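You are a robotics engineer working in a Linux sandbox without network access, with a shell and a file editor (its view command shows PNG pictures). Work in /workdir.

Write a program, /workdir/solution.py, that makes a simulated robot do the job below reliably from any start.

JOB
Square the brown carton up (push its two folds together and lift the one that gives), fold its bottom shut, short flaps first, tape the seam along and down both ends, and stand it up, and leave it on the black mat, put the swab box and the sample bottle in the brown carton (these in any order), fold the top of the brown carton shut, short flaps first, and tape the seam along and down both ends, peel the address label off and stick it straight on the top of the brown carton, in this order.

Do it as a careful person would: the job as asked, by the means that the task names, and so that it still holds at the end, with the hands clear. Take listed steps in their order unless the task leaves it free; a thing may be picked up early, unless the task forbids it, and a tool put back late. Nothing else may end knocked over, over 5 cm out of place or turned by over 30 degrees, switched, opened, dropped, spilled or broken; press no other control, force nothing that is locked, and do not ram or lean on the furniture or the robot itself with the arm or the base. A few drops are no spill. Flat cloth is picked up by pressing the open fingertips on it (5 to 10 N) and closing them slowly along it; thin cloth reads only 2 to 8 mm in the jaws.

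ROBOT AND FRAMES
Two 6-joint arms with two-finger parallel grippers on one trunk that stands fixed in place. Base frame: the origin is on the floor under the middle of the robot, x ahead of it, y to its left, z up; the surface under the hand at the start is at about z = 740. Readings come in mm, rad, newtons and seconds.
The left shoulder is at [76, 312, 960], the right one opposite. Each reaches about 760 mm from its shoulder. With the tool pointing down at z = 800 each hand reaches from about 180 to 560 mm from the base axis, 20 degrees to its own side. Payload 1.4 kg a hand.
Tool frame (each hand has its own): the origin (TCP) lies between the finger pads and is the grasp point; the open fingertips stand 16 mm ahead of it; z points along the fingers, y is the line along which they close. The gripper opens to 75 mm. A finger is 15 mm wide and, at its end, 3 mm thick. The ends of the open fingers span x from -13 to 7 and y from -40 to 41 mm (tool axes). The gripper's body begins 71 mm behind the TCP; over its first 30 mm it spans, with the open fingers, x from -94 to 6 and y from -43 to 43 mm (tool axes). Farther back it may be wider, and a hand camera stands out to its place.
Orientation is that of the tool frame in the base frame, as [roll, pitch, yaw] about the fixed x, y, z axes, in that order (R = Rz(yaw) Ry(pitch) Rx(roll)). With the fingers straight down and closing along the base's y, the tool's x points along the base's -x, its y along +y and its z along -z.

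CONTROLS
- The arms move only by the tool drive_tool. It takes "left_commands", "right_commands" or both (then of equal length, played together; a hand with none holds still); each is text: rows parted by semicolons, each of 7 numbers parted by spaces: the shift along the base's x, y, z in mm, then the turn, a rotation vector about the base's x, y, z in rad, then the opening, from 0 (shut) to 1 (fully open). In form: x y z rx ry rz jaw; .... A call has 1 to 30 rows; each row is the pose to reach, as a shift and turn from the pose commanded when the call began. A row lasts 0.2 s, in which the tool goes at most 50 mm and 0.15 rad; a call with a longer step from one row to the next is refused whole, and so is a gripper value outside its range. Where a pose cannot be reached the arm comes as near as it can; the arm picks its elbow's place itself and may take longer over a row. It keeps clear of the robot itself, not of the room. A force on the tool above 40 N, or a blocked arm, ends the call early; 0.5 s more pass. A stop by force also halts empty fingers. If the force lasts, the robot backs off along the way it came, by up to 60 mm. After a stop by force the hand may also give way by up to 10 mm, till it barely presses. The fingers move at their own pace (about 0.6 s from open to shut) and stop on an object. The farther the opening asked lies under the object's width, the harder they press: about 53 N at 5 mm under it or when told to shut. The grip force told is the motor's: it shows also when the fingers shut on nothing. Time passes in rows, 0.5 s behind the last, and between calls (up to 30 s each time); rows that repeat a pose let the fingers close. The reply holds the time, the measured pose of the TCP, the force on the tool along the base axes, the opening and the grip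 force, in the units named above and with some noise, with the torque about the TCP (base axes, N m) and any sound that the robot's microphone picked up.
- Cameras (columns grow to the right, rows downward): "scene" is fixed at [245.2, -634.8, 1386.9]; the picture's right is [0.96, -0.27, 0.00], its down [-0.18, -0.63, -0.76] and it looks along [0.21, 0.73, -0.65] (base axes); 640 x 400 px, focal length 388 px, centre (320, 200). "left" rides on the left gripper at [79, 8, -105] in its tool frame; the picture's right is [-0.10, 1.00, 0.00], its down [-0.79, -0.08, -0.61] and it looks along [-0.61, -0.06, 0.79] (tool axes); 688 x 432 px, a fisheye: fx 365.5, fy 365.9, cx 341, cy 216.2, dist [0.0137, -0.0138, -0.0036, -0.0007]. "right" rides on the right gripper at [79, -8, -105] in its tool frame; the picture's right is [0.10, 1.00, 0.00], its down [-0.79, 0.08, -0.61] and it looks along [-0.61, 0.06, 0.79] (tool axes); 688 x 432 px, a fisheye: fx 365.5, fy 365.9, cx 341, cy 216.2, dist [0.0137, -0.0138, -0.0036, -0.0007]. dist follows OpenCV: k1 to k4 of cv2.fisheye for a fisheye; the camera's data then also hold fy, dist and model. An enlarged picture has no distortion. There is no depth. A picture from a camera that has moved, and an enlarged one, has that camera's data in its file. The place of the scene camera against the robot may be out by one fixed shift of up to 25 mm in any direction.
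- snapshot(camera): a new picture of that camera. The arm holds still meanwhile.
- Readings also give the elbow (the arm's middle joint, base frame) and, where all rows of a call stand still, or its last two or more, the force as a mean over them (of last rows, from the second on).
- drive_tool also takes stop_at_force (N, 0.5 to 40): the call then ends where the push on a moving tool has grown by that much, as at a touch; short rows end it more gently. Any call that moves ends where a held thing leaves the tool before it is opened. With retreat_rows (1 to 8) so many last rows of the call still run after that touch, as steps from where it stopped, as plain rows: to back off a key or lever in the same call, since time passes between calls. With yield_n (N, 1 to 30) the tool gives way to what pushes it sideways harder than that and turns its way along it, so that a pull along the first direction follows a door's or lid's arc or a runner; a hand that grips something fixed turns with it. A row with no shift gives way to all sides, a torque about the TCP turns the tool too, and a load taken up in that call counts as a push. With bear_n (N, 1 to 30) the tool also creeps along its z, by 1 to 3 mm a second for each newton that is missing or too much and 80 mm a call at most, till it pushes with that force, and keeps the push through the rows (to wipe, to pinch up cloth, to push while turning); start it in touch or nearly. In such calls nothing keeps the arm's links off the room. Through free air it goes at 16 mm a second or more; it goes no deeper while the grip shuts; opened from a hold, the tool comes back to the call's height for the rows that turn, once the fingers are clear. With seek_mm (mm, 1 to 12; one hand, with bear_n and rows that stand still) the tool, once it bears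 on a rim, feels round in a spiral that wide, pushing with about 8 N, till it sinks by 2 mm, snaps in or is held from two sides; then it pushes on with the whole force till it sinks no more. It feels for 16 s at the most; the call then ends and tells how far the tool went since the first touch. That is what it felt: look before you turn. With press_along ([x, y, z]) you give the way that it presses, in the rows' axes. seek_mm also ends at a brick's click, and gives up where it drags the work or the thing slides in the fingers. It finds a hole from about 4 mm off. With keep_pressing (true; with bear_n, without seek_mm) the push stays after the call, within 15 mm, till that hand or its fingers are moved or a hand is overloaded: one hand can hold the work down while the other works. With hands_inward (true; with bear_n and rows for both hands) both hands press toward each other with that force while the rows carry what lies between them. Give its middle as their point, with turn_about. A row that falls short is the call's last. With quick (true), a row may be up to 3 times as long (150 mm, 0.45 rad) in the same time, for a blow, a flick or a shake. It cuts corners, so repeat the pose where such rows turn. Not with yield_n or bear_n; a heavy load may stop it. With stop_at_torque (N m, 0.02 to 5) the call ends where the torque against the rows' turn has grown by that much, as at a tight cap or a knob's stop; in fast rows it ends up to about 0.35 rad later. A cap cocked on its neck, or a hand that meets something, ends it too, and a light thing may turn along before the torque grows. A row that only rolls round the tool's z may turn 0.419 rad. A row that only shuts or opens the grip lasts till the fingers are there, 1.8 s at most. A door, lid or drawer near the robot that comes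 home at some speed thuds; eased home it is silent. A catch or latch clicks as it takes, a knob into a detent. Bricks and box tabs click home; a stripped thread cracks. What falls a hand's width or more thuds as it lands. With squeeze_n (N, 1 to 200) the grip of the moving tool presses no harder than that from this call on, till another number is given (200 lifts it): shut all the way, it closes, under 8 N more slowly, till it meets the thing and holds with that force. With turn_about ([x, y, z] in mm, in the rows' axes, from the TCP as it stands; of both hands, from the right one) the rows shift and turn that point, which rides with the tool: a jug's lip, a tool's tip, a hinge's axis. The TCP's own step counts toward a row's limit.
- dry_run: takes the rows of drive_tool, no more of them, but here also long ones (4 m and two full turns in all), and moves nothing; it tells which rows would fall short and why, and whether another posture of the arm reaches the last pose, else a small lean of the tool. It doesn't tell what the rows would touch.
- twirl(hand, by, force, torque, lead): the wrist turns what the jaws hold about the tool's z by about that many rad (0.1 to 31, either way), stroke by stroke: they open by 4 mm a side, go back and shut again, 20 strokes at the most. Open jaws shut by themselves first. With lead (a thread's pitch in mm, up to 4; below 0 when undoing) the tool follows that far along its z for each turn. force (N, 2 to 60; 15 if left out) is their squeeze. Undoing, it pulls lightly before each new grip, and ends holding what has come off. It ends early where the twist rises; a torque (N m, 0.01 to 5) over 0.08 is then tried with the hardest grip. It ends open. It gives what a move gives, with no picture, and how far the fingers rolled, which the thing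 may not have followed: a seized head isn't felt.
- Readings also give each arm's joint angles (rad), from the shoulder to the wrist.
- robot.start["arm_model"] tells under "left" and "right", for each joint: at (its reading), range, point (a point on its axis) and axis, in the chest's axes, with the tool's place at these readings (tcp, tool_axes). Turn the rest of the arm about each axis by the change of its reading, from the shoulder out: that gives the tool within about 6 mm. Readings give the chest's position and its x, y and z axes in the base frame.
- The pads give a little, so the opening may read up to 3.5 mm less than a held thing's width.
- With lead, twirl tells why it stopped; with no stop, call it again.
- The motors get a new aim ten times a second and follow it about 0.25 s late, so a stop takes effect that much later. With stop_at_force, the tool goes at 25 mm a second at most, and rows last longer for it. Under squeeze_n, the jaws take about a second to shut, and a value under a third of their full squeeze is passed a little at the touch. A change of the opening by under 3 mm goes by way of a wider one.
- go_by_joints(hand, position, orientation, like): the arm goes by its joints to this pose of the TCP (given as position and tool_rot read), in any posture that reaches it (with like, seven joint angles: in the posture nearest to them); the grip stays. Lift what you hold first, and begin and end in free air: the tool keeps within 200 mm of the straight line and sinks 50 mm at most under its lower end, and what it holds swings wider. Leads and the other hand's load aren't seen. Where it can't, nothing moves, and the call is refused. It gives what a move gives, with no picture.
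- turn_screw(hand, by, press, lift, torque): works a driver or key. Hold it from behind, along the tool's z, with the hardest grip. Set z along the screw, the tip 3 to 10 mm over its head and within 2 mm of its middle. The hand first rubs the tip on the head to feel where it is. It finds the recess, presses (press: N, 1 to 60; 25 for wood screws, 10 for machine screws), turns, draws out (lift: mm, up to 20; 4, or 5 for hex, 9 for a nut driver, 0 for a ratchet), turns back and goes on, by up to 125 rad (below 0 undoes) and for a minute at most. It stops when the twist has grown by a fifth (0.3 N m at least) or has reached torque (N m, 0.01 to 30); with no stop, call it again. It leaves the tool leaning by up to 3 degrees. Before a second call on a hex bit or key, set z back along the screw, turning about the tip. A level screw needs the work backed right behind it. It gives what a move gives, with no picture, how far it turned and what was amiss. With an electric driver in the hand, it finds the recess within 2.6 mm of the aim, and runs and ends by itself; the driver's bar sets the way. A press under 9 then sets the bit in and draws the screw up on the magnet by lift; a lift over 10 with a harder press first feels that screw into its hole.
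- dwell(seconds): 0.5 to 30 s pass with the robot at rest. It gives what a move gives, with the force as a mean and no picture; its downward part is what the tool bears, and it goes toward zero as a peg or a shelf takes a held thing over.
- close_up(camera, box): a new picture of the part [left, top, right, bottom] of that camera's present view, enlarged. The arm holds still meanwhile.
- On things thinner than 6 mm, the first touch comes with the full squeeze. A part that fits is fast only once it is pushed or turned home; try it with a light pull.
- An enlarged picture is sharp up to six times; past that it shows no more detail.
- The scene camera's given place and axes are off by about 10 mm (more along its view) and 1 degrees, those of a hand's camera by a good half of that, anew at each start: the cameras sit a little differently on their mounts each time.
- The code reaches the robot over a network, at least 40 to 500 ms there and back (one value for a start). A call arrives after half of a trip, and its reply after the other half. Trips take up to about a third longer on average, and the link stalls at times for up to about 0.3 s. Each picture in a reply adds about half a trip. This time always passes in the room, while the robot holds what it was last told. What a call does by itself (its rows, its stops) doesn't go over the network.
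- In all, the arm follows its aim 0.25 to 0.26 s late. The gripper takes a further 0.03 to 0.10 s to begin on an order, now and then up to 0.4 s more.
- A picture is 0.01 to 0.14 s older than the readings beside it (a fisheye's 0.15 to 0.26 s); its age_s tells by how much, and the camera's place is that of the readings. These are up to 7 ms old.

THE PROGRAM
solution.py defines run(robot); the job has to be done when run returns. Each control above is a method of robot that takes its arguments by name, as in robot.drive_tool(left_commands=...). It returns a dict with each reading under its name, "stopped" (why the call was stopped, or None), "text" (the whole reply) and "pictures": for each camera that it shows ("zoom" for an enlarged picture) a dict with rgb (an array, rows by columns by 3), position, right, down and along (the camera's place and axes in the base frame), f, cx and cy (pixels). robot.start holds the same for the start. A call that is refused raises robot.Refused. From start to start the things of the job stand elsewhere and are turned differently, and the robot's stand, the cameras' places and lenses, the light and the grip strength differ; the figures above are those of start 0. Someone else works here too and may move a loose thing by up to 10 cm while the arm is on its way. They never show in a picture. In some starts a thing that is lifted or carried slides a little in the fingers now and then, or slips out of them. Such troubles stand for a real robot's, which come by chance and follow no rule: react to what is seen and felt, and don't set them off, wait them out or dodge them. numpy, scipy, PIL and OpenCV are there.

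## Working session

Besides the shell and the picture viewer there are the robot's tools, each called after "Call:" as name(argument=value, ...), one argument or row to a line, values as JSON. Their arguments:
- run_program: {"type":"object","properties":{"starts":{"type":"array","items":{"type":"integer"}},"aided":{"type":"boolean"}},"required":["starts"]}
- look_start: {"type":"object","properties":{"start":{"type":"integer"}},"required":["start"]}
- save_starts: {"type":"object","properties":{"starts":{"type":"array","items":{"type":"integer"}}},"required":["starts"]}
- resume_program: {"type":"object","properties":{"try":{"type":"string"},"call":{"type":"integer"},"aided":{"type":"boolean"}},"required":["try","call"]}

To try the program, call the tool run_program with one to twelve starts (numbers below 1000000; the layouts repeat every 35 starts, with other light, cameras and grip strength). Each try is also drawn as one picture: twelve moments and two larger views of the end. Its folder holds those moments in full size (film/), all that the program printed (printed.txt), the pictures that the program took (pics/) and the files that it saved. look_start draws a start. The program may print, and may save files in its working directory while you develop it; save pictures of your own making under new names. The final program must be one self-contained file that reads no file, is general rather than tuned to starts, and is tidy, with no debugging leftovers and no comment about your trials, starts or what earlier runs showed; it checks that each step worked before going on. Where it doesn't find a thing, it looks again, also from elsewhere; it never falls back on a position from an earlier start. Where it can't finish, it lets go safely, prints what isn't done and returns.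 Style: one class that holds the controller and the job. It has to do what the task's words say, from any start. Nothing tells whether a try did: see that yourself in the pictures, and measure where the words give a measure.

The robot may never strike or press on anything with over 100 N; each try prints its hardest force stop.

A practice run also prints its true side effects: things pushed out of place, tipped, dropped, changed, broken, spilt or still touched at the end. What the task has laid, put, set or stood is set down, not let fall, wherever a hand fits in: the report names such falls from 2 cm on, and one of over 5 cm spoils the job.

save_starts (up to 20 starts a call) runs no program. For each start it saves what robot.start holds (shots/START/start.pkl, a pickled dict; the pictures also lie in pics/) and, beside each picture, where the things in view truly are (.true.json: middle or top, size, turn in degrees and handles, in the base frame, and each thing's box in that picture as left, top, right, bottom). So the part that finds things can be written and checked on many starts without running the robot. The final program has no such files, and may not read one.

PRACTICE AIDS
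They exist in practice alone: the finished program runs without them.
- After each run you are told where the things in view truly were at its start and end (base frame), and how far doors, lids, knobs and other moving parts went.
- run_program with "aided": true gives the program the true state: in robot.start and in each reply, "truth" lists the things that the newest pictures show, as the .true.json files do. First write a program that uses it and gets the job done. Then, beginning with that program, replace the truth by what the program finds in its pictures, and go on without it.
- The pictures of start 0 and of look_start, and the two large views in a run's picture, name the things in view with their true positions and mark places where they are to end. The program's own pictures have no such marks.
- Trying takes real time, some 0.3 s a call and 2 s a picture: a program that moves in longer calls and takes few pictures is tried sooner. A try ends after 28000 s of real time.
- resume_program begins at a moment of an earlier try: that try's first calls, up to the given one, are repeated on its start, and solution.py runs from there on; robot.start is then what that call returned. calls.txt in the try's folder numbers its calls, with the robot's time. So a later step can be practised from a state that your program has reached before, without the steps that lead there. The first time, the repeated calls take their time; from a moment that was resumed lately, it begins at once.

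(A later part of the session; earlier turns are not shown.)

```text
truly, at the start (base frame, mm): brown carton middle [357.0, -27.0, 744.0], turned -99.0 degrees; black mat top [335.0, -50.0, 742.0], turned -90.0 degrees; swab box middle [367.0, 223.0, 760.0], turned 3.0 degrees; brown carton inside top [313.0, -19.0, 815.0], turned -99.0 degrees; sample bottle middle [246.0, 220.0, 777.0], turned 87.0 degrees; address label middle [526.0, 211.0, 815.0], turned -89.0 degrees; brown carton back bottom flap middle [249.0, -150.0, 753.0], turned to 0.0 degrees (shut 90.0, open 0.0); brown carton front bottom flap middle [272.0, -12.0, 744.0], turned to 0.0 degrees (shut 90.0, open 0.0); brown carton left bottom flap middle [281.0, 17.0, 750.0], turned to 0.0 degrees (shut 90.0, open 0.0); brown carton back wall middle [334.0, -165.0, 753.0], turned to 178.0 degrees (shut 90.0, open 0.0); brown carton left wall middle [362.0, 3.0, 750.0], turned to 2.0 degrees (shut 90.0, open 0.0); brown carton back top flap middle [420.0, -179.0, 753.0], turned to 0.0 degrees (shut 90.0, open 0.0); brown carton front top flap middle [442.0, -41.0, 744.0], turned to 0.0 degrees (shut 90.0, open 0.0); brown carton left top flap middle [444.0, -10.0, 750.0], turned to 0.0 degrees (shut 90.0, open 0.0); red tape gun middle [364.0, -346.0, 769.0], turned 10.0 degrees; label feeder middle [552.0, 211.0, 777.0], turned -89.0 degrees
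truly, at the end (base frame, mm): brown carton middle [454.0, -82.0, 794.0], turned -90.0 degrees; black mat top [335.0, -50.0, 742.0], turned -90.0 degrees; address label middle [382.0, -87.0, 847.0], turned -178.0 degrees; red tape gun middle [356.0, -340.0, 769.0], turned 12.0 degrees; brown carton right top flap middle [381.0, -151.0, 841.0], turned to 90.8 degrees (shut 90.0, open 0.0); brown carton right wall middle [383.0, -187.0, 794.0], turned to 87.5 degrees (shut 90.0, open 0.0); brown carton back top flap middle [346.0, -88.0, 845.0], turned to 90.4 degrees (shut 90.0, open 0.0); green tea towel middle [308.0, -526.0, 757.0]; brown carton back wall middle [311.0, -88.0, 794.0], turned to 92.5 degrees (shut 90.0, open 0.0); brown carton front top flap middle [419.0, -82.0, 845.0], turned to 90.2 degrees (shut 90.0, open 0.0); brown carton left top flap middle [384.0, -19.0, 841.0], turned to 90.0 degrees (shut 90.0, open 0.0); brown carton left wall middle [382.0, 17.0, 794.0], turned to 87.5 degrees (shut 90.0, open 0.0); label feeder middle [553.0, 211.0, 777.0], turned -89.0 degrees
truly, parts that move: brown carton back bottom flap turns from 90 (shut) to 0 (open) degrees: 0 at the start, -0.9 to 90.4 on the way, 90 at the end; brown carton front bottom flap turns from 90 (shut) to 0 (open) degrees: 0 at the start, -0.7 to 90.4 on the way, 90 at the end; brown carton left bottom flap turns from 90 (shut) to 0 (open) degrees: 0 at the start, 0 to 149.1 on the way, 89.7 at the end; brown carton back wall turns from 90 (shut) to 0 (open) degrees: 178 at the start, 45 to 178 on the way, 92.5 at the end; brown carton left wall turns from 90 (shut) to 0 (open) degrees: 2 at the start, 2 to 135 on the way, 87.5 at the end; brown carton back top flap turns from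 90 (shut) to 0 (open) degrees: 0 at the start, -0.6 to 90.4 on the way, 90.4 at the end; brown carton front top flap turns from 90 (shut) to 0 (open) degrees: 0 at the start, -1 to 90.4 on the way, 90.2 at the end; brown carton left top flap turns from 90 (shut) to 0 (open) degrees: 0 at the start, -1.2 to 136.4 on the way, 90 at the end

start 161: the program ran to its end; ended at 1236 s after 542 calls; force stops 0; side effects: none; picture: runs/109_start161/film.png
truly, at the start (base frame, mm): brown carton middle [430.0, 120.0, 744.0], turned -90.0 degrees; black mat top [435.0, 50.0, 742.0], turned -90.0 degrees; swab box middle [476.0, 294.0, 761.0], turned -137.0 degrees; brown carton inside top [385.0, 120.0, 815.0], turned -90.0 degrees; sample bottle middle [299.0, 335.0, 777.0], turned 43.0 degrees; address label middle [590.0, 325.0, 815.0], turned -90.0 degrees; brown carton back bottom flap middle [344.0, -20.0, 753.0], turned to 0.0 degrees (shut 90.0, open 0.0); brown carton right bottom flap middle [348.0, -50.0, 746.0], turned to -0.0 degrees (shut 90.0, open 0.0); brown carton left bottom flap middle [348.0, 150.0, 750.0], turned to 0.0 degrees (shut 90.0, open 0.0); brown carton back wall middle [430.0, -20.0, 753.0], turned to 178.0 degrees (shut 90.0, open 0.0); brown carton right wall middle [430.0, -50.0, 746.0], turned to 2.0 degrees (shut 90.0, open 0.0); brown carton front bottom flap middle [344.0, 120.0, 744.0], turned to 0.0 degrees (shut 90.0, open 0.0); brown carton left wall middle [430.0, 150.0, 750.0], turned to 2.0 degrees (shut 90.0, open 0.0); brown carton back top flap middle [516.0, -20.0, 753.0], turned to 0.0 degrees (shut 90.0, open 0.0); brown carton right top flap middle [512.0, -50.0, 746.0], turned to -0.0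 degrees (shut 90.0, open 0.0); brown carton left top flap middle [512.0, 150.0, 750.0], turned to 0.0 degrees (shut 90.0, open 0.0)
truly, at the end (base frame, mm): brown carton middle [535.0, -13.0, 794.0], turned -91.0 degrees; address label middle [459.0, -17.0, 847.0], turned 180.0 degrees; green tea towel middle [408.0, -426.0, 757.0]; red tape gun middle [463.0, -244.0, 769.0], turned 11.0 degrees; brown carton right top flap middle [460.0, -82.0, 841.0], turned to 89.9 degrees (shut 90.0, open 0.0); brown carton right wall middle [461.0, -117.0, 794.0], turned to 87.2 degrees (shut 90.0, open 0.0); brown carton left wall middle [464.0, 86.0, 794.0], turned to 87.2 degrees (shut 90.0, open 0.0); brown carton back top flap middle [427.0, -18.0, 845.0], turned to 90.2 degrees (shut 90.0, open 0.0); brown carton left top flap middle [466.0, 51.0, 841.0], turned to 89.9 degrees (shut 90.0, open 0.0); brown carton back wall middle [391.0, -18.0, 794.0], turned to 92.8 degrees (shut 90.0, open 0.0); red cloth middle [377.0, -612.0, 757.0]; brown carton front top flap middle [499.0, -13.0, 845.0], turned to 90.2 degrees (shut 90.0, open 0.0); label feeder middle [616.0, 325.0, 777.0], turned -90.0 degrees
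truly, parts that move: brown carton back bottom flap turns from 90 (shut) to 0 (open) degrees: 0 at the start, 0 to 90.3 on the way, 90 at the end; brown carton right bottom flap turns from 90 (shut) to 0 (open) degrees: -0 at the start, -0 to 151.1 on the way, 89.7 at the end; brown carton left bottom flap turns from 90 (shut) to 0 (open) degrees: 0 at the start, 0 to 148.7 on the way, 89.7 at the end; brown carton back wall turns from 90 (shut) to 0 (open) degrees: 178 at the start, 45 to 178 on the way, 92.8 at the end; brown carton right wall turns from 90 (shut) to 0 (open) degrees: 2 at the start, 2 to 135 on the way, 87.2 at the end; brown carton front bottom flap turns from 90 (shut) to 0 (open) degrees: 0 at the start, 0 to 90.4 on the way, 90 at the end; brown carton left wall turns from 90 (shut) to 0 (open) degrees: 2 at the start, 2 to 135 on the way, 87.2 at the end; brown carton back top flap turns from 90 (shut) to 0 (open) degrees: 0 at the start, -0.3 to 90.4 on the way, 90.2 at the end

start 164: the program ran to its end; ended at 1253 s after 538 calls; force stops 0; side effects: none; picture: runs/109_start164/film.png
truly, at the start (base frame, mm): brown carton middle [399.0, 90.0, 744.0], turned -98.0 degrees; black mat top [385.0, 50.0, 742.0], turned -90.0 degrees; swab box middle [399.0, 324.0, 760.0], turned 91.0 degrees; brown carton inside top [355.0, 97.0, 815.0], turned -98.0 degrees; sample bottle middle [316.0, 306.0, 777.0], turned -113.0 degrees; address label middle [488.0, 331.0, 815.0], turned -88.0 degrees; brown carton back bottom flap middle [293.0, -36.0, 753.0], turned to 0.0 degrees (shut 90.0, open 0.0); brown carton front bottom flap middle [313.0, 103.0, 744.0], turned to 0.0 degrees (shut 90.0, open 0.0); brown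 carton back wall middle [379.0, -48.0, 753.0], turned to 178.0 degrees (shut 90.0, open 0.0); brown carton left bottom flap middle [322.0, 132.0, 750.0], turned to 0.0 degrees (shut 90.0, open 0.0); brown carton left wall middle [403.0, 120.0, 750.0], turned to 2.0 degrees (shut 90.0, open 0.0); brown carton back top flap middle [464.0, -61.0, 753.0], turned to 0.0 degrees (shut 90.0, open 0.0); brown carton front top flap middle [484.0, 78.0, 744.0], turned to 0.0 degrees (shut 90.0, open 0.0); brown carton left top flap middle [485.0, 108.0, 750.0], turned to 0.0 degrees (shut 90.0, open 0.0); label feeder middle [514.0, 332.0, 777.0], turned -88.0 degrees; red tape gun middle [495.0, -274.0, 769.0], turned 3.0 degrees
truly, at the end (base frame, mm): brown carton middle [503.0, -10.0, 794.0], turned -88.0 degrees; black mat top [385.0, 50.0, 742.0], turned -90.0 degrees; address label middle [431.0, -15.0, 847.0], turned -178.0 degrees; green tea towel middle [358.0, -426.0, 757.0]; brown carton right top flap middle [432.0, -82.0, 841.0], turned to 90.2 degrees (shut 90.0, open 0.0); brown carton right wall middle [435.0, -117.0, 794.0], turned to 87.2 degrees (shut 90.0, open 0.0); label feeder middle [514.0, 332.0, 777.0], turned -88.0 degrees; brown carton left wall middle [427.0, 86.0, 794.0], turned to 87.2 degrees (shut 90.0, open 0.0); red tape gun middle [494.0, -274.0, 769.0], turned 4.0 degrees; brown carton left top flap middle [430.0, 51.0, 841.0], turned to 90.0 degrees (shut 90.0, open 0.0); brown carton back top flap middle [395.0, -20.0, 845.0], turned to 90.3 degrees (shut 90.0, open 0.0); red cloth middle [327.0, -612.0, 757.0]; brown carton back wall middle [360.0, -21.0, 794.0], turned to 92.8 degrees (shut 90.0, open 0.0); brown carton front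 top flap middle [467.0, -11.0, 845.0], turned to 90.3 degrees (shut 90.0, open 0.0); blue cloth middle [484.0, -589.0, 757.0]
truly, parts that move: brown carton back bottom flap turns from 90 (shut) to 0 (open) degrees: 0 at the start, 0 to 90.3 on the way, 90 at the end; brown carton front bottom flap turns from 90 (shut) to 0 (open) degrees: 0 at the start, 0 to 90.4 on the way, 90 at the end; brown carton back wall turns from 90 (shut) to 0 (open) degrees: 178 at the start, 45 to 178 on the way, 92.8 at the end; brown carton left bottom flap turns from 90 (shut) to 0 (open) degrees: 0 at the start, 0 to 150.9 on the way, 89.7 at the end; brown carton left wall turns from 90 (shut) to 0 (open) degrees: 2 at the start, 2 to 135 on the way, 87.2 at the end; brown carton back top flap turns from 90 (shut) to 0 (open) degrees: 0 at the start, -0.1 to 90.4 on the way, 90.3 at the end; brown carton front top flap turns from 90 (shut) to 0 (open) degrees: 0 at the start, -0.5 to 90.4 on the way, 90.3 at the end; brown carton left top flap turns from 90 (shut) to 0 (open) degrees: 0 at the start, -1.5 to 136.4 on the way, 90 at the end

start 166: the program ran to its end; ended at 1295 s after 559 calls; force stops 0; side effects: none; picture: runs/109_start166/film.png
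truly, at the start (base frame, mm): brown carton middle [343.0, -55.0, 744.0], turned 26.0 degrees; black mat top [335.0, -50.0, 742.0], turned -90.0 degrees; swab box middle [361.0, 213.0, 760.0], turned 72.0 degrees; brown carton inside top [362.0, -96.0, 815.0], turned 26.0 degrees; sample bottle middle [252.0, 272.0, 777.0], turned -164.0 degrees; address label middle [469.0, 233.0, 815.0], turned -91.0 degrees; brown carton front top flap middle [305.0, 22.0, 744.0], turned to 0.0 degrees (shut 90.0, open 0.0); brown carton left top flap middle [280.0, 6.0, 750.0], turned to 0.0 degrees (shut 90.0, open 0.0); brown carton left wall middle [315.0, -68.0, 750.0], turned to 2.0 degrees (shut 90.0, open 0.0); brown carton back top flap middle [431.0, 83.0, 753.0], turned to 0.0 degrees (shut 90.0, open 0.0); brown carton left bottom flap middle [351.0, -143.0, 750.0], turned to 0.0 degrees (shut 90.0, open 0.0); label feeder middle [495.0, 232.0, 777.0], turned -91.0 degrees; brown carton front bottom flap middle [380.0, -133.0, 744.0], turned to 0.0 degrees (shut 90.0, open 0.0); brown carton back wall middle [469.0, 5.0, 753.0], turned to 178.0 degrees (shut 90.0, open 0.0); brown carton back bottom flap middle [506.0, -73.0, 753.0], turned to 0.0 degrees (shut 90.0, open 0.0); red tape gun middle [362.0, -352.0, 769.0], turned 8.0 degrees
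truly, at the end (base frame, mm): brown carton middle [454.0, -69.0, 794.0], turned -92.0 degrees; black mat top [335.0, -50.0, 742.0], turned -90.0 degrees; address label middle [383.0, -70.0, 847.0], turned 179.0 degrees; red tape gun middle [363.0, -354.0, 769.0], turned 8.0 degrees; brown carton right top flap middle [379.0, -136.0, 841.0], turned to 90.0 degrees (shut 90.0, open 0.0); brown carton right wall middle [380.0, -172.0, 794.0], turned to 87.2 degrees (shut 90.0, open 0.0); green tea towel middle [308.0, -526.0, 757.0]; brown carton back top flap middle [346.0, -72.0, 845.0], turned to 90.3 degrees (shut 90.0, open 0.0); brown carton back wall middle [311.0, -71.0, 794.0], turned to 92.8 degrees (shut 90.0, open 0.0); brown carton front top flap middle [419.0, -68.0, 845.0], turned to 90.2 degrees (shut 90.0, open 0.0); label feeder middle [495.0, 232.0, 777.0], turned -91.0 degrees; brown carton left top flap middle [386.0, -4.0, 841.0], turned to 90.0 degrees (shut 90.0, open 0.0); brown carton left wall middle [385.0, 32.0, 794.0], turned to 87.2 degrees (shut 90.0, open 0.0)
truly, parts that move: brown carton front top flap turns from 90 (shut) to 0 (open) degrees: 0 at the start, -0.6 to 90.4 on the way, 90.2 at the end; brown carton left top flap turns from 90 (shut) to 0 (open) degrees: 0 at the start, -1.4 to 136.4 on the way, 90 at the end; brown carton left wall turns from 90 (shut) to 0 (open) degrees: 2 at the start, 2 to 135 on the way, 87.2 at the end; brown carton back top flap turns from 90 (shut) to 0 (open) degrees: 0 at the start, -0.8 to 90.4 on the way, 90.3 at the end; brown carton left bottom flap turns from 90 (shut) to 0 (open) degrees: 0 at the start, 0 to 148.5 on the way, 89.7 at the end; brown carton front bottom flap turns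 from 90 (shut) to 0 (open) degrees: 0 at the start, 0 to 90.4 on the way, 90 at the end; brown carton back wall turns from 90 (shut) to 0 (open) degrees: 178 at the start, 45 to 178 on the way, 92.8 at the end; brown carton back bottom flap turns from 90 (shut) to 0 (open) degrees: 0 at the start, 0 to 90.3 on the way, 90 at the end

start 168: the program ran to its end; ended at 1118 s after 504 calls; force stops 0; side effects: none; picture: runs/109_start168/film.png
truly, at the start (base frame, mm): brown carton middle [430.0, 120.0, 744.0], turned -90.0 degrees; black mat top [435.0, 50.0, 742.0], turned -90.0 degrees; swab box middle [359.0, 333.0, 760.0], turned 9.0 degrees; brown carton inside top [385.0, 120.0, 815.0], turned -90.0 degrees; sample bottle middle [486.0, 370.0, 777.0], turned -50.0 degrees; address label middle [590.0, 325.0, 815.0], turned -90.0 degrees; brown carton back bottom flap middle [344.0, -20.0, 753.0], turned to 0.0 degrees (shut 90.0, open 0.0); brown carton back wall middle [430.0, -20.0, 753.0], turned to 178.0 degrees (shut 90.0, open 0.0); brown carton front bottom flap middle [344.0, 120.0, 744.0], turned to 0.0 degrees (shut 90.0, open 0.0); brown carton left bottom flap middle [348.0, 150.0, 750.0], turned to 0.0 degrees (shut 90.0, open 0.0); brown carton left wall middle [430.0, 150.0, 750.0], turned to 2.0 degrees (shut 90.0, open 0.0); brown carton back top flap middle [516.0, -20.0, 753.0], turned to 0.0 degrees (shut 90.0, open 0.0); brown carton front top flap middle [516.0, 120.0, 744.0], turned to 0.0 degrees (shut 90.0, open 0.0); brown carton left top flap middle [512.0, 150.0, 750.0], turned to 0.0 degrees (shut 90.0, open 0.0); red tape gun middle [464.0, -246.0, 769.0], turned 10.0 degrees; label feeder middle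 [616.0, 325.0, 777.0], turned -90.0 degrees
truly, at the end (base frame, mm): brown carton middle [524.0, -18.0, 794.0], turned -83.0 degrees; black mat top [435.0, 50.0, 742.0], turned -90.0 degrees; address label middle [452.0, -30.0, 847.0], turned -173.0 degrees; green tea towel middle [408.0, -426.0, 757.0]; red tape gun middle [463.0, -247.0, 769.0], turned 10.0 degrees; brown carton right top flap middle [460.0, -96.0, 841.0], turned to 90.7 degrees (shut 90.0, open 0.0); brown carton right wall middle [466.0, -131.0, 794.0], turned to 87.2 degrees (shut 90.0, open 0.0); brown carton back top flap middle [418.0, -38.0, 845.0], turned to 90.3 degrees (shut 90.0, open 0.0); brown carton back wall middle [383.0, -42.0, 794.0], turned to 92.8 degrees (shut 90.0, open 0.0); brown carton left wall middle [441.0, 71.0, 794.0], turned to 87.2 degrees (shut 90.0, open 0.0); red cloth middle [377.0, -612.0, 757.0]; brown carton left top flap middle [447.0, 36.0, 841.0], turned to 90.0 degrees (shut 90.0, open 0.0); brown carton front top flap middle [489.0, -22.0, 845.0], turned to 90.3 degrees (shut 90.0, open 0.0); label feeder middle [616.0, 325.0, 777.0], turned -90.0 degrees
truly, parts that move: brown carton back bottom flap turns from 90 (shut) to 0 (open) degrees: 0 at the start, 0 to 90.3 on the way, 90 at the end; brown carton back wall turns from 90 (shut) to 0 (open) degrees: 178 at the start, 45 to 178 on the way, 92.8 at the end; brown carton front bottom flap turns from 90 (shut) to 0 (open) degrees: 0 at the start, 0 to 90.4 on the way, 90 at the end; brown carton left bottom flap turns from 90 (shut) to 0 (open) degrees: 0 at the start, 0 to 148.9 on the way, 89.7 at the end; brown carton left wall turns from 90 (shut) to 0 (open) degrees: 2 at the start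, 2 to 135 on the way, 87.2 at the end; brown carton back top flap turns from 90 (shut) to 0 (open) degrees: 0 at the start, 0 to 90.4 on the way, 90.3 at the end; brown carton front top flap turns from 90 (shut) to 0 (open) degrees: 0 at the start, -0.8 to 90.4 on the way, 90.3 at the end; brown carton left top flap turns from 90 (shut) to 0 (open) degrees: 0 at the start, -0.3 to 136.5 on the way, 90 at the end

start 170: the program ran to its end; ended at 1161 s after 519 calls; force stops 0; side effects: none; picture: runs/109_start170/film.png
truly, at the start (base frame, mm): black mat top [435.0, -50.0, 742.0], turned -90.0 degrees; swab box middle [462.0, 241.0, 760.0], turned 83.0 degrees; brown carton inside top [418.0, -1.0, 815.0], turned -104.0 degrees; sample bottle middle [314.0, 211.0, 777.0], turned -89.0 degrees; address label middle [565.0, 225.0, 815.0], turned -98.0 degrees; brown carton back bottom flap middle [344.0, -127.0, 753.0], turned to 0.0 degrees (shut 90.0, open 0.0); brown carton right bottom flap middle [341.0, -157.0, 746.0], turned to -0.0 degrees (shut 90.0, open 0.0); brown carton back wall middle [428.0, -147.0, 753.0], turned to 178.0 degrees (shut 90.0, open 0.0); brown carton right wall middle [421.0, -177.0, 746.0], turned to 2.0 degrees (shut 90.0, open 0.0); brown carton front bottom flap middle [377.0, 9.0, 744.0], turned to 0.0 degrees (shut 90.0, open 0.0); brown carton left bottom flap middle [388.0, 38.0, 750.0], turned to 0.0 degrees (shut 90.0, open 0.0); brown carton back top flap middle [512.0, -168.0, 753.0], turned to 0.0 degrees (shut 90.0, open 0.0); brown carton left wall middle [468.0, 18.0, 750.0], turned to 2.0 degrees (shut 90.0, open 0.0); brown carton right top flap middle [501.0, -196.0, 746.0],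 turned to -0.0 degrees (shut 90.0, open 0.0); brown carton front top flap middle [545.0, -32.0, 744.0], turned to 0.0 degrees (shut 90.0, open 0.0); brown carton left top flap middle [548.0, -2.0, 750.0], turned to 0.0 degrees (shut 90.0, open 0.0)
truly, at the end (base frame, mm): brown carton middle [524.0, -57.0, 794.0], turned -87.0 degrees; address label middle [449.0, -65.0, 847.0], turned -178.0 degrees; brown carton right top flap middle [455.0, -130.0, 840.0], turned to 91.1 degrees (shut 90.0, open 0.0); brown carton right wall middle [459.0, -166.0, 794.0], turned to 87.2 degrees (shut 90.0, open 0.0); brown carton back top flap middle [417.0, -69.0, 845.0], turned to 90.3 degrees (shut 90.0, open 0.0); brown carton back wall middle [382.0, -72.0, 794.0], turned to 92.8 degrees (shut 90.0, open 0.0); green tea towel middle [408.0, -526.0, 757.0]; red tape gun middle [496.0, -350.0, 769.0], turned 17.0 degrees; brown carton front top flap middle [489.0, -59.0, 845.0], turned to 90.3 degrees (shut 90.0, open 0.0); brown carton left wall middle [447.0, 38.0, 794.0], turned to 87.2 degrees (shut 90.0, open 0.0); brown carton left top flap middle [451.0, 2.0, 841.0], turned to 90.0 degrees (shut 90.0, open 0.0); label feeder middle [591.0, 221.0, 777.0], turned -98.0 degrees
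truly, parts that move: brown carton back bottom flap turns from 90 (shut) to 0 (open) degrees: 0 at the start, 0 to 90.3 on the way, 90 at the end; brown carton right bottom flap turns from 90 (shut) to 0 (open) degrees: -0 at the start, -0 to 150.9 on the way, 89.7 at the end; brown carton back wall turns from 90 (shut) to 0 (open) degrees: 178 at the start, 45 to 178 on the way, 92.8 at the end; brown carton right wall turns from 90 (shut) to 0 (open) degrees: 2 at the start, 2 to 135 on the way, 87.2 at the end; brown carton front bottom flap turns from 90 (shut) to 0 (open) degrees: 0 at the start, 0 to 90.4 on the way, 90 at the end; brown carton left bottom flap turns from 90 (shut) to 0 (open) degrees: 0 at the start, -0.1 to 150.4 on the way, 89.7 at the end; brown carton back top flap turns from 90 (shut) to 0 (open) degrees: 0 at the start, -1.2 to 90.4 on the way, 90.3 at the end; brown carton left wall turns from 90 (shut) to 0 (open) degrees: 2 at the start, 2 to 135 on the way, 87.2 at the end

start 171: the program ran to its end; ended at 181 s after 92 calls; force stops 5, the hardest at 62 N; side effects: none; picture: runs/109_start171/film.png
truly, at the start (base frame, mm): brown carton middle [325.0, 64.0, 744.0], turned -89.0 degrees; black mat top [335.0, 50.0, 742.0], turned -90.0 degrees; swab box middle [420.0, 348.0, 760.0], turned -89.0 degrees; brown carton inside top [281.0, 63.0, 815.0], turned -89.0 degrees; sample bottle middle [231.0, 352.0, 777.0], turned -145.0 degrees; address label middle [519.0, 306.0, 815.0], turned -81.0 degrees; brown carton back bottom flap middle [242.0, -78.0, 753.0], turned to 0.0 degrees (shut 90.0, open 0.0); brown carton front bottom flap middle [239.0, 62.0, 744.0], turned to 0.0 degrees (shut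 90.0, open 0.0); brown carton back wall middle [329.0, -76.0, 753.0], turned to 178.0 degrees (shut 90.0, open 0.0); brown carton left bottom flap middle [242.0, 92.0, 750.0], turned to 0.0 degrees (shut 90.0, open 0.0); brown carton left wall middle [324.0, 94.0, 750.0], turned to 2.0 degrees (shut 90.0, open 0.0); brown carton back top flap middle [415.0, -74.0, 753.0], turned to 0.0 degrees (shut 90.0, open 0.0); brown carton front top flap middle [411.0, 66.0, 744.0], turned to 0.0 degrees (shut 90.0, open 0.0); brown carton left top flap middle [407.0, 96.0, 750.0], turned to 0.0 degrees (shut 90.0, open 0.0); label feeder middle [545.0, 310.0, 777.0], turned -81.0 degrees; red tape gun middle [371.0, -248.0, 769.0], turned 14.0 degrees
truly, at the end (base frame, mm): black mat top [335.0, 50.0, 742.0], turned -90.0 degrees; swab box middle [420.0, 348.0, 760.0], turned -89.0 degrees; brown carton inside top [281.0, 63.0, 815.0], turned -89.0 degrees; sample bottle middle [231.0, 352.0, 777.0], turned -145.0 degrees; address label middle [520.0, 306.0, 815.0], turned -81.0 degrees; green tea towel middle [308.0, -426.0, 757.0]; red tape gun middle [371.0, -248.0, 769.0], turned 14.0 degrees; brown carton right bottom flap middle [247.0, -108.0, 746.0], turned to -0.0 degrees (shut 90.0, open 0.0); brown carton left bottom flap middle [242.0, 92.0, 750.0], turned to 0.0 degrees (shut 90.0, open 0.0); brown carton back bottom flap middle [242.0, -78.0, 753.0], turned to 0.0 degrees (shut 90.0, open 0.0); brown carton right wall middle [329.0, -106.0, 746.0], turned to 2.0 degrees (shut 90.0, open 0.0); brown carton left wall middle [324.0, 94.0, 750.0], turned to 2.0 degrees (shut 90.0, open 0.0); brown carton front bottom flap middle [239.0, 62.0, 744.0], turned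 to 0.0 degrees (shut 90.0, open 0.0); brown carton back wall middle [329.0, -76.0, 753.0], turned to 178.0 degrees (shut 90.0, open 0.0); red cloth middle [277.0, -612.0, 757.0]; brown carton left top flap middle [407.0, 96.0, 750.0], turned to 0.0 degrees (shut 90.0, open 0.0)
truly, parts that move: brown carton back bottom flap turns from 90 (shut) to 0 (open) degrees: 0 at the start, 0 to 0 on the way, 0 at the end; brown carton front bottom flap turns from 90 (shut) to 0 (open) degrees: 0 at the start, 0 to 0 on the way, 0 at the end; brown carton back wall turns from 90 (shut) to 0 (open) degrees: 178 at the start, 178 to 178 on the way, 178 at the end; brown carton left bottom flap turns from 90 (shut) to 0 (open) degrees: 0 at the start, 0 to 0 on the way, 0 at the end; brown carton left wall turns from 90 (shut) to 0 (open) degrees: 2 at the start, 2 to 2 on the way, 2 at the end; brown carton back top flap turns from 90 (shut) to 0 (open) degrees: 0 at the start, 0 to 0 on the way, 0 at the end; brown carton front top flap turns from 90 (shut) to 0 (open) degrees: 0 at the start, 0 to 0 on the way, 0 at the end; brown carton left top flap turns from 90 (shut) to 0 (open) degrees: 0 at the start, 0 to 0 on the way, 0 at the end

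start 172: the program ran to its end; ended at 1101 s after 527 calls; force stops 0; side effects: none; picture: runs/109_start172/film.png
truly, at the start (base frame, mm): brown carton middle [480.0, 70.0, 744.0], turned -90.0 degrees; black mat top [485.0, 0.0, 742.0], turned -90.0 degrees; swab box middle [470.0, 242.0, 760.0], turned -171.0 degrees; brown carton inside top [435.0, 70.0, 815.0], turned -90.0 degrees; sample bottle middle [677.0, 172.0, 777.0], turned -76.0 degrees; address label middle [640.0, 275.0, 815.0], turned -90.0 degrees; brown carton left bottom flap middle [398.0, 100.0, 750.0], turned to 0.0 degrees (shut 90.0, open 0.0); brown carton front bottom flap middle [394.0, 70.0, 744.0], turned to 0.0 degrees (shut 90.0, open 0.0); brown carton back bottom flap middle [394.0, -70.0, 753.0], turned to 0.0 degrees (shut 90.0, open 0.0); brown carton left wall middle [480.0, 100.0, 750.0], turned to 2.0 degrees (shut 90.0, open 0.0); brown carton back wall middle [480.0, -70.0, 753.0], turned to 178.0 degrees (shut 90.0, open 0.0); brown carton left top flap middle [562.0, 100.0, 750.0], turned to 0.0 degrees (shut 90.0, open 0.0); brown carton front top flap middle [566.0, 70.0, 744.0], turned to 0.0 degrees (shut 90.0, open 0.0); brown carton back top flap middle [566.0, -70.0, 753.0], turned to 0.0 degrees (shut 90.0, open 0.0); label feeder middle [666.0, 275.0, 777.0], turned -90.0 degrees; red tape gun middle [514.0, -296.0, 769.0], turned 10.0 degrees
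truly, at the end (base frame, mm): brown carton middle [512.0, -44.0, 794.0], turned -85.0 degrees; address label middle [437.0, -55.0, 847.0], turned -175.0 degrees; brown carton right top flap middle [445.0, -119.0, 841.0], turned to 90.0 degrees (shut 90.0, open 0.0); brown carton right wall middle [450.0, -155.0, 794.0], turned to 87.5 degrees (shut 90.0, open 0.0); brown carton back top flap middle [405.0, -60.0, 845.0], turned to 90.3 degrees (shut 90.0, open 0.0); brown carton back wall middle [369.0, -63.0, 794.0], turned to 92.5 degrees (shut 90.0, open 0.0); green tea towel middle [458.0, -476.0, 757.0]; red tape gun middle [513.0, -295.0, 769.0], turned 11.0 degrees; brown carton front top flap middle [476.0, -47.0, 845.0], turned to 90.3 degrees (shut 90.0, open 0.0); brown carton left wall middle [431.0, 48.0, 794.0], turned to 87.5 degrees (shut 90.0, open 0.0); brown carton left top flap middle [436.0, 13.0, 841.0], turned to 90.0 degrees (shut 90.0, open 0.0)
truly, parts that move: brown carton left bottom flap turns from 90 (shut) to 0 (open) degrees: 0 at the start, 0 to 151.4 on the way, 89.7 at the end; brown carton front bottom flap turns from 90 (shut) to 0 (open) degrees: 0 at the start, 0 to 90.4 on the way, 90 at the end; brown carton back bottom flap turns from 90 (shut) to 0 (open) degrees: 0 at the start, 0 to 90.2 on the way, 90 at the end; brown carton left wall turns from 90 (shut) to 0 (open) degrees: 2 at the start, 2 to 135 on the way, 87.5 at the end; brown carton back wall turns from 90 (shut) to 0 (open) degrees: 178 at the start, 45 to 178 on the way, 92.5 at the end; brown carton left top flap turns from 90 (shut) to 0 (open) degrees: 0 at the start, -1.5 to 136.4 on the way, 90 at the end; brown carton front top flap turns from 90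 (shut) to 0 (open) degrees: 0 at the start, -0.3 to 90.4 on the way, 90.3 at the end; brown carton back top flap turns from 90 (shut) to 0 (open) degrees: 0 at the start, -0.1 to 90.4 on the way, 90.3 at the end

start 174: the program ran to its end; ended at 1304 s after 580 calls; force stops 0; side effects: none; picture: runs/109_start174/film.png
truly, at the start (base frame, mm): black mat top [485.0, 50.0, 742.0], turned -90.0 degrees; swab box middle [510.0, 328.0, 760.0], turned 146.0 degrees; brown carton inside top [496.0, 139.0, 815.0], turned -97.0 degrees; sample bottle middle [389.0, 319.0, 777.0], turned -112.0 degrees; address label middle [635.0, 328.0, 815.0], turned -87.0 degrees; brown carton back bottom flap middle [438.0, 5.0, 753.0], turned to 0.0 degrees (shut 90.0, open 0.0); brown carton right bottom flap middle [438.0, -25.0, 746.0], turned to -0.0 degrees (shut 90.0, open 0.0); brown carton left bottom flap middle [462.0, 174.0, 750.0], turned to 0.0 degrees (shut 90.0, open 0.0); brown carton front bottom flap middle [454.0, 144.0, 744.0], turned to 0.0 degrees (shut 90.0, open 0.0); brown carton back wall middle [524.0, -5.0, 753.0], turned to 178.0 degrees (shut 90.0, open 0.0); brown carton right wall middle [520.0, -35.0, 746.0], turned to 2.0 degrees (shut 90.0, open 0.0); brown carton left wall middle [544.0, 164.0, 750.0], turned to 2.0 degrees (shut 90.0, open 0.0); label feeder middle [661.0, 329.0, 777.0], turned -87.0 degrees; brown carton right top flap middle [602.0, -44.0, 746.0], turned to -0.0 degrees (shut 90.0, open 0.0); brown carton back top flap middle [609.0, -15.0, 753.0], turned to 0.0 degrees (shut 90.0, open 0.0); brown carton left top flap middle [626.0, 154.0, 750.0], turned to 0.0 degrees (shut 90.0, open 0.0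)
truly, at the end (base frame, mm): brown carton middle [534.0, -13.0, 794.0], turned -89.0 degrees; address label middle [460.0, -17.0, 847.0], turned -178.0 degrees; green tea towel middle [458.0, -426.0, 757.0]; brown carton right top flap middle [463.0, -82.0, 841.0], turned to 90.2 degrees (shut 90.0, open 0.0); brown carton right wall middle [464.0, -117.0, 794.0], turned to 88.7 degrees (shut 90.0, open 0.0); brown carton left wall middle [460.0, 86.0, 794.0], turned to 88.7 degrees (shut 90.0, open 0.0); brown carton left top flap middle [462.0, 51.0, 841.0], turned to 90.0 degrees (shut 90.0, open 0.0); red tape gun middle [523.0, -270.0, 769.0], turned 6.0 degrees; brown carton back top flap middle [426.0, -18.0, 845.0], turned to 90.3 degrees (shut 90.0, open 0.0); brown carton back wall middle [390.0, -18.0, 794.0], turned to 91.3 degrees (shut 90.0, open 0.0); red cloth middle [427.0, -612.0, 757.0]; brown carton front top flap middle [498.0, -14.0, 845.0], turned to 90.1 degrees (shut 90.0, open 0.0)
truly, parts that move: brown carton back bottom flap turns from 90 (shut) to 0 (open) degrees: 0 at the start, 0 to 90.3 on the way, 90 at the end; brown carton right bottom flap turns from 90 (shut) to 0 (open) degrees: -0 at the start, -0 to 150.3 on the way, 89.7 at the end; brown carton left bottom flap turns from 90 (shut) to 0 (open) degrees: 0 at the start, 0 to 151 on the way, 89.7 at the end; brown carton front bottom flap turns from 90 (shut) to 0 (open) degrees: 0 at the start, 0 to 90.4 on the way, 90 at the end; brown carton back wall turns from 90 (shut) to 0 (open) degrees: 178 at the start, 45 to 178 on the way, 91.3 at the end; brown carton right wall turns from 90 (shut) to 0 (open) degrees: 2 at the start, 2 to 135 on the way, 88.7 at the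 end; brown carton left wall turns from 90 (shut) to 0 (open) degrees: 2 at the start, 2 to 135 on the way, 88.7 at the end; brown carton right top flap turns from 90 (shut) to 0 (open) degrees: -0 at the start, -0 to 149.2 on the way, 90.2 at the end
```

```bash
cd /workdir; ls backup | tail -5; ls runs | tail -14; cat runs/109_start171/log.txt | cut -c1-220 | head -80
```

```text
src_1850
src_1855
src_1955
src_2200
src_2305
108_start150
108_start151
109_start152
109_start156
109_start157
109_start158
109_start161
109_start164
109_start166
109_start168
109_start170
109_start171
109_start172
109_start174
DONE 0 survey the table call 23 time 54.7
mat(-11 -1.6 -0.2) flat(2.3 -2.1 1.1) apex (-8 8 9 5) (-13 -3 -15 -1.7) gun(4 2.5 2.0) box(3 3 -1.8) bottle(-0.4 4 0.0) label(-246 -60 -52)
23 plan box False (0.0 9 0.0 12) -16
24 plan box True (0.0 17 -0.5 -2.8) 12
27 locate box (410 354 91) (-3 5 2.0) 0.9 1.0 C=[314  62 744] y-89 t0 
31 locate box (407 352 90) (-3 -1.8 -0.9) 0.8 1.0 C=[314  62 744] y-89 t0 
   [32] stopped in row 2 (left hand): the force on the tool passed its limit at 50 N (the readings are from after the stop); the commanded pose is now the measured one (5 25 110 41 16 -87) (-10 -22 118 74 0.2 -0.1) (5 24
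TROUBLE drive<_ddrive<move<_dmove<reach<pick<fetch<make_room RuntimeError('a move was cut short: stopped in row 2 (left hand): the force on the tool passed its limit at 50 N (the readings are from after the stop
36 plan box False (0.0 9 0.0 12) -18
37 plan box True (0.0 18 0.1 -4) 12
39 locate box (410 352 91) (3 0.1 0.7) 0.9 1.0 C=[314  62 744] y-89 t0 
44 locate box (407 352 90) (-2.9 -0.3 -1.1) 0.8 1.0 C=[314  62 744] y-89 t0 
   [45] stopped in row 2 (left hand): the force on the tool passed its limit at 46 N (the readings are from after the stop); the commanded pose is now the measured one (4 24 111 41 17 -87) (-10 -22 118 74 0.2 -0.1) (4 23
TROUBLE drive<_ddrive<move<_dmove<reach<pick<fetch<make_room RuntimeError('a move was cut short: stopped in row 2 (left hand): the force on the tool passed its limit at 46 N (the readings are from after the stop
49 plan box False (0.0 9 0.0 12) -18
50 plan box True (0.0 17 -0.7 -4) 12
52 locate box (410 353 91) (2.7 0.4 1.3) 0.9 1.0 C=[314  62 744] y-89 t0 
57 locate box (407 352 90) (-3 -0.7 -1.2) 0.8 1.0 C=[314  62 744] y-89 t0 
   [58] stopped in row 2 (left hand): the force on the tool passed its limit at 46 N (the readings are from after the stop); the commanded pose is now the measured one (4 25 110 42 16 -87) (-10 -22 118 74 0.2 -0.1) (4 24
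TROUBLE drive<_ddrive<move<_dmove<reach<pick<fetch<make_room RuntimeError('a move was cut short: stopped in row 2 (left hand): the force on the tool passed its limit at 46 N (the readings are from after the stop
62 plan box False (0.0 9 0.0 12) -18
63 plan box True (0.0 18 0.2 -4) 12
65 locate box (410 352 91) (3 0.5 0.9) 0.9 1.0 C=[314  62 744] y-89 t0 
70 locate box (407 352 89) (-3 -0.6 -1.1) 0.8 1.0 C=[314  62 744] y-89 t0 
   [71] stopped in row 2 (left hand): the force on the tool passed its limit at 56 N (the readings are from after the stop); the commanded pose is now the measured one (4 24 111 40 17 -87) (-10 -22 118 74 0.2 -0.1) (4 23
TROUBLE drive<_ddrive<move<_dmove<reach<pick<fetch<make_room RuntimeError('a move was cut short: stopped in row 2 (left hand): the force on the tool passed its limit at 56 N (the readings are from after the stop
75 plan box False (0.0 9 0.0 12) -17
76 plan box True (0.0 18 -0.6 -2.9) 12
78 locate box (410 352 91) (3 0.6 1.3) 0.9 1.0 C=[314  62 744] y-89 t0 
83 locate box (407 352 90) (-3 -0.1 -1.0) 0.8 1.0 C=[314  62 744] y-89 t0 
   [84] stopped in row 2 (left hand): the force on the tool passed its limit at 62 N (the readings are from after the stop); the commanded pose is now the measured one (4 24 110 42 17 -87) (-10 -22 118 74 0.2 -0.1) (4 24
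TROUBLE drive<_ddrive<move<_dmove<reach<pick<fetch<make_room RuntimeError('a move was cut short: stopped in row 2 (left hand): the force on the tool passed its limit at 62 N (the readings are from after the stop
Not done: make room; square the carton up; lay the tape gun ready; stand the carton on end; fold the short bottom flaps; fold and tape the long bottom flaps; stand the carton up; put the swab box in; put the sample bottl
END calls 92 cpu 12 time 180.8 troubles 5 MB 279
```

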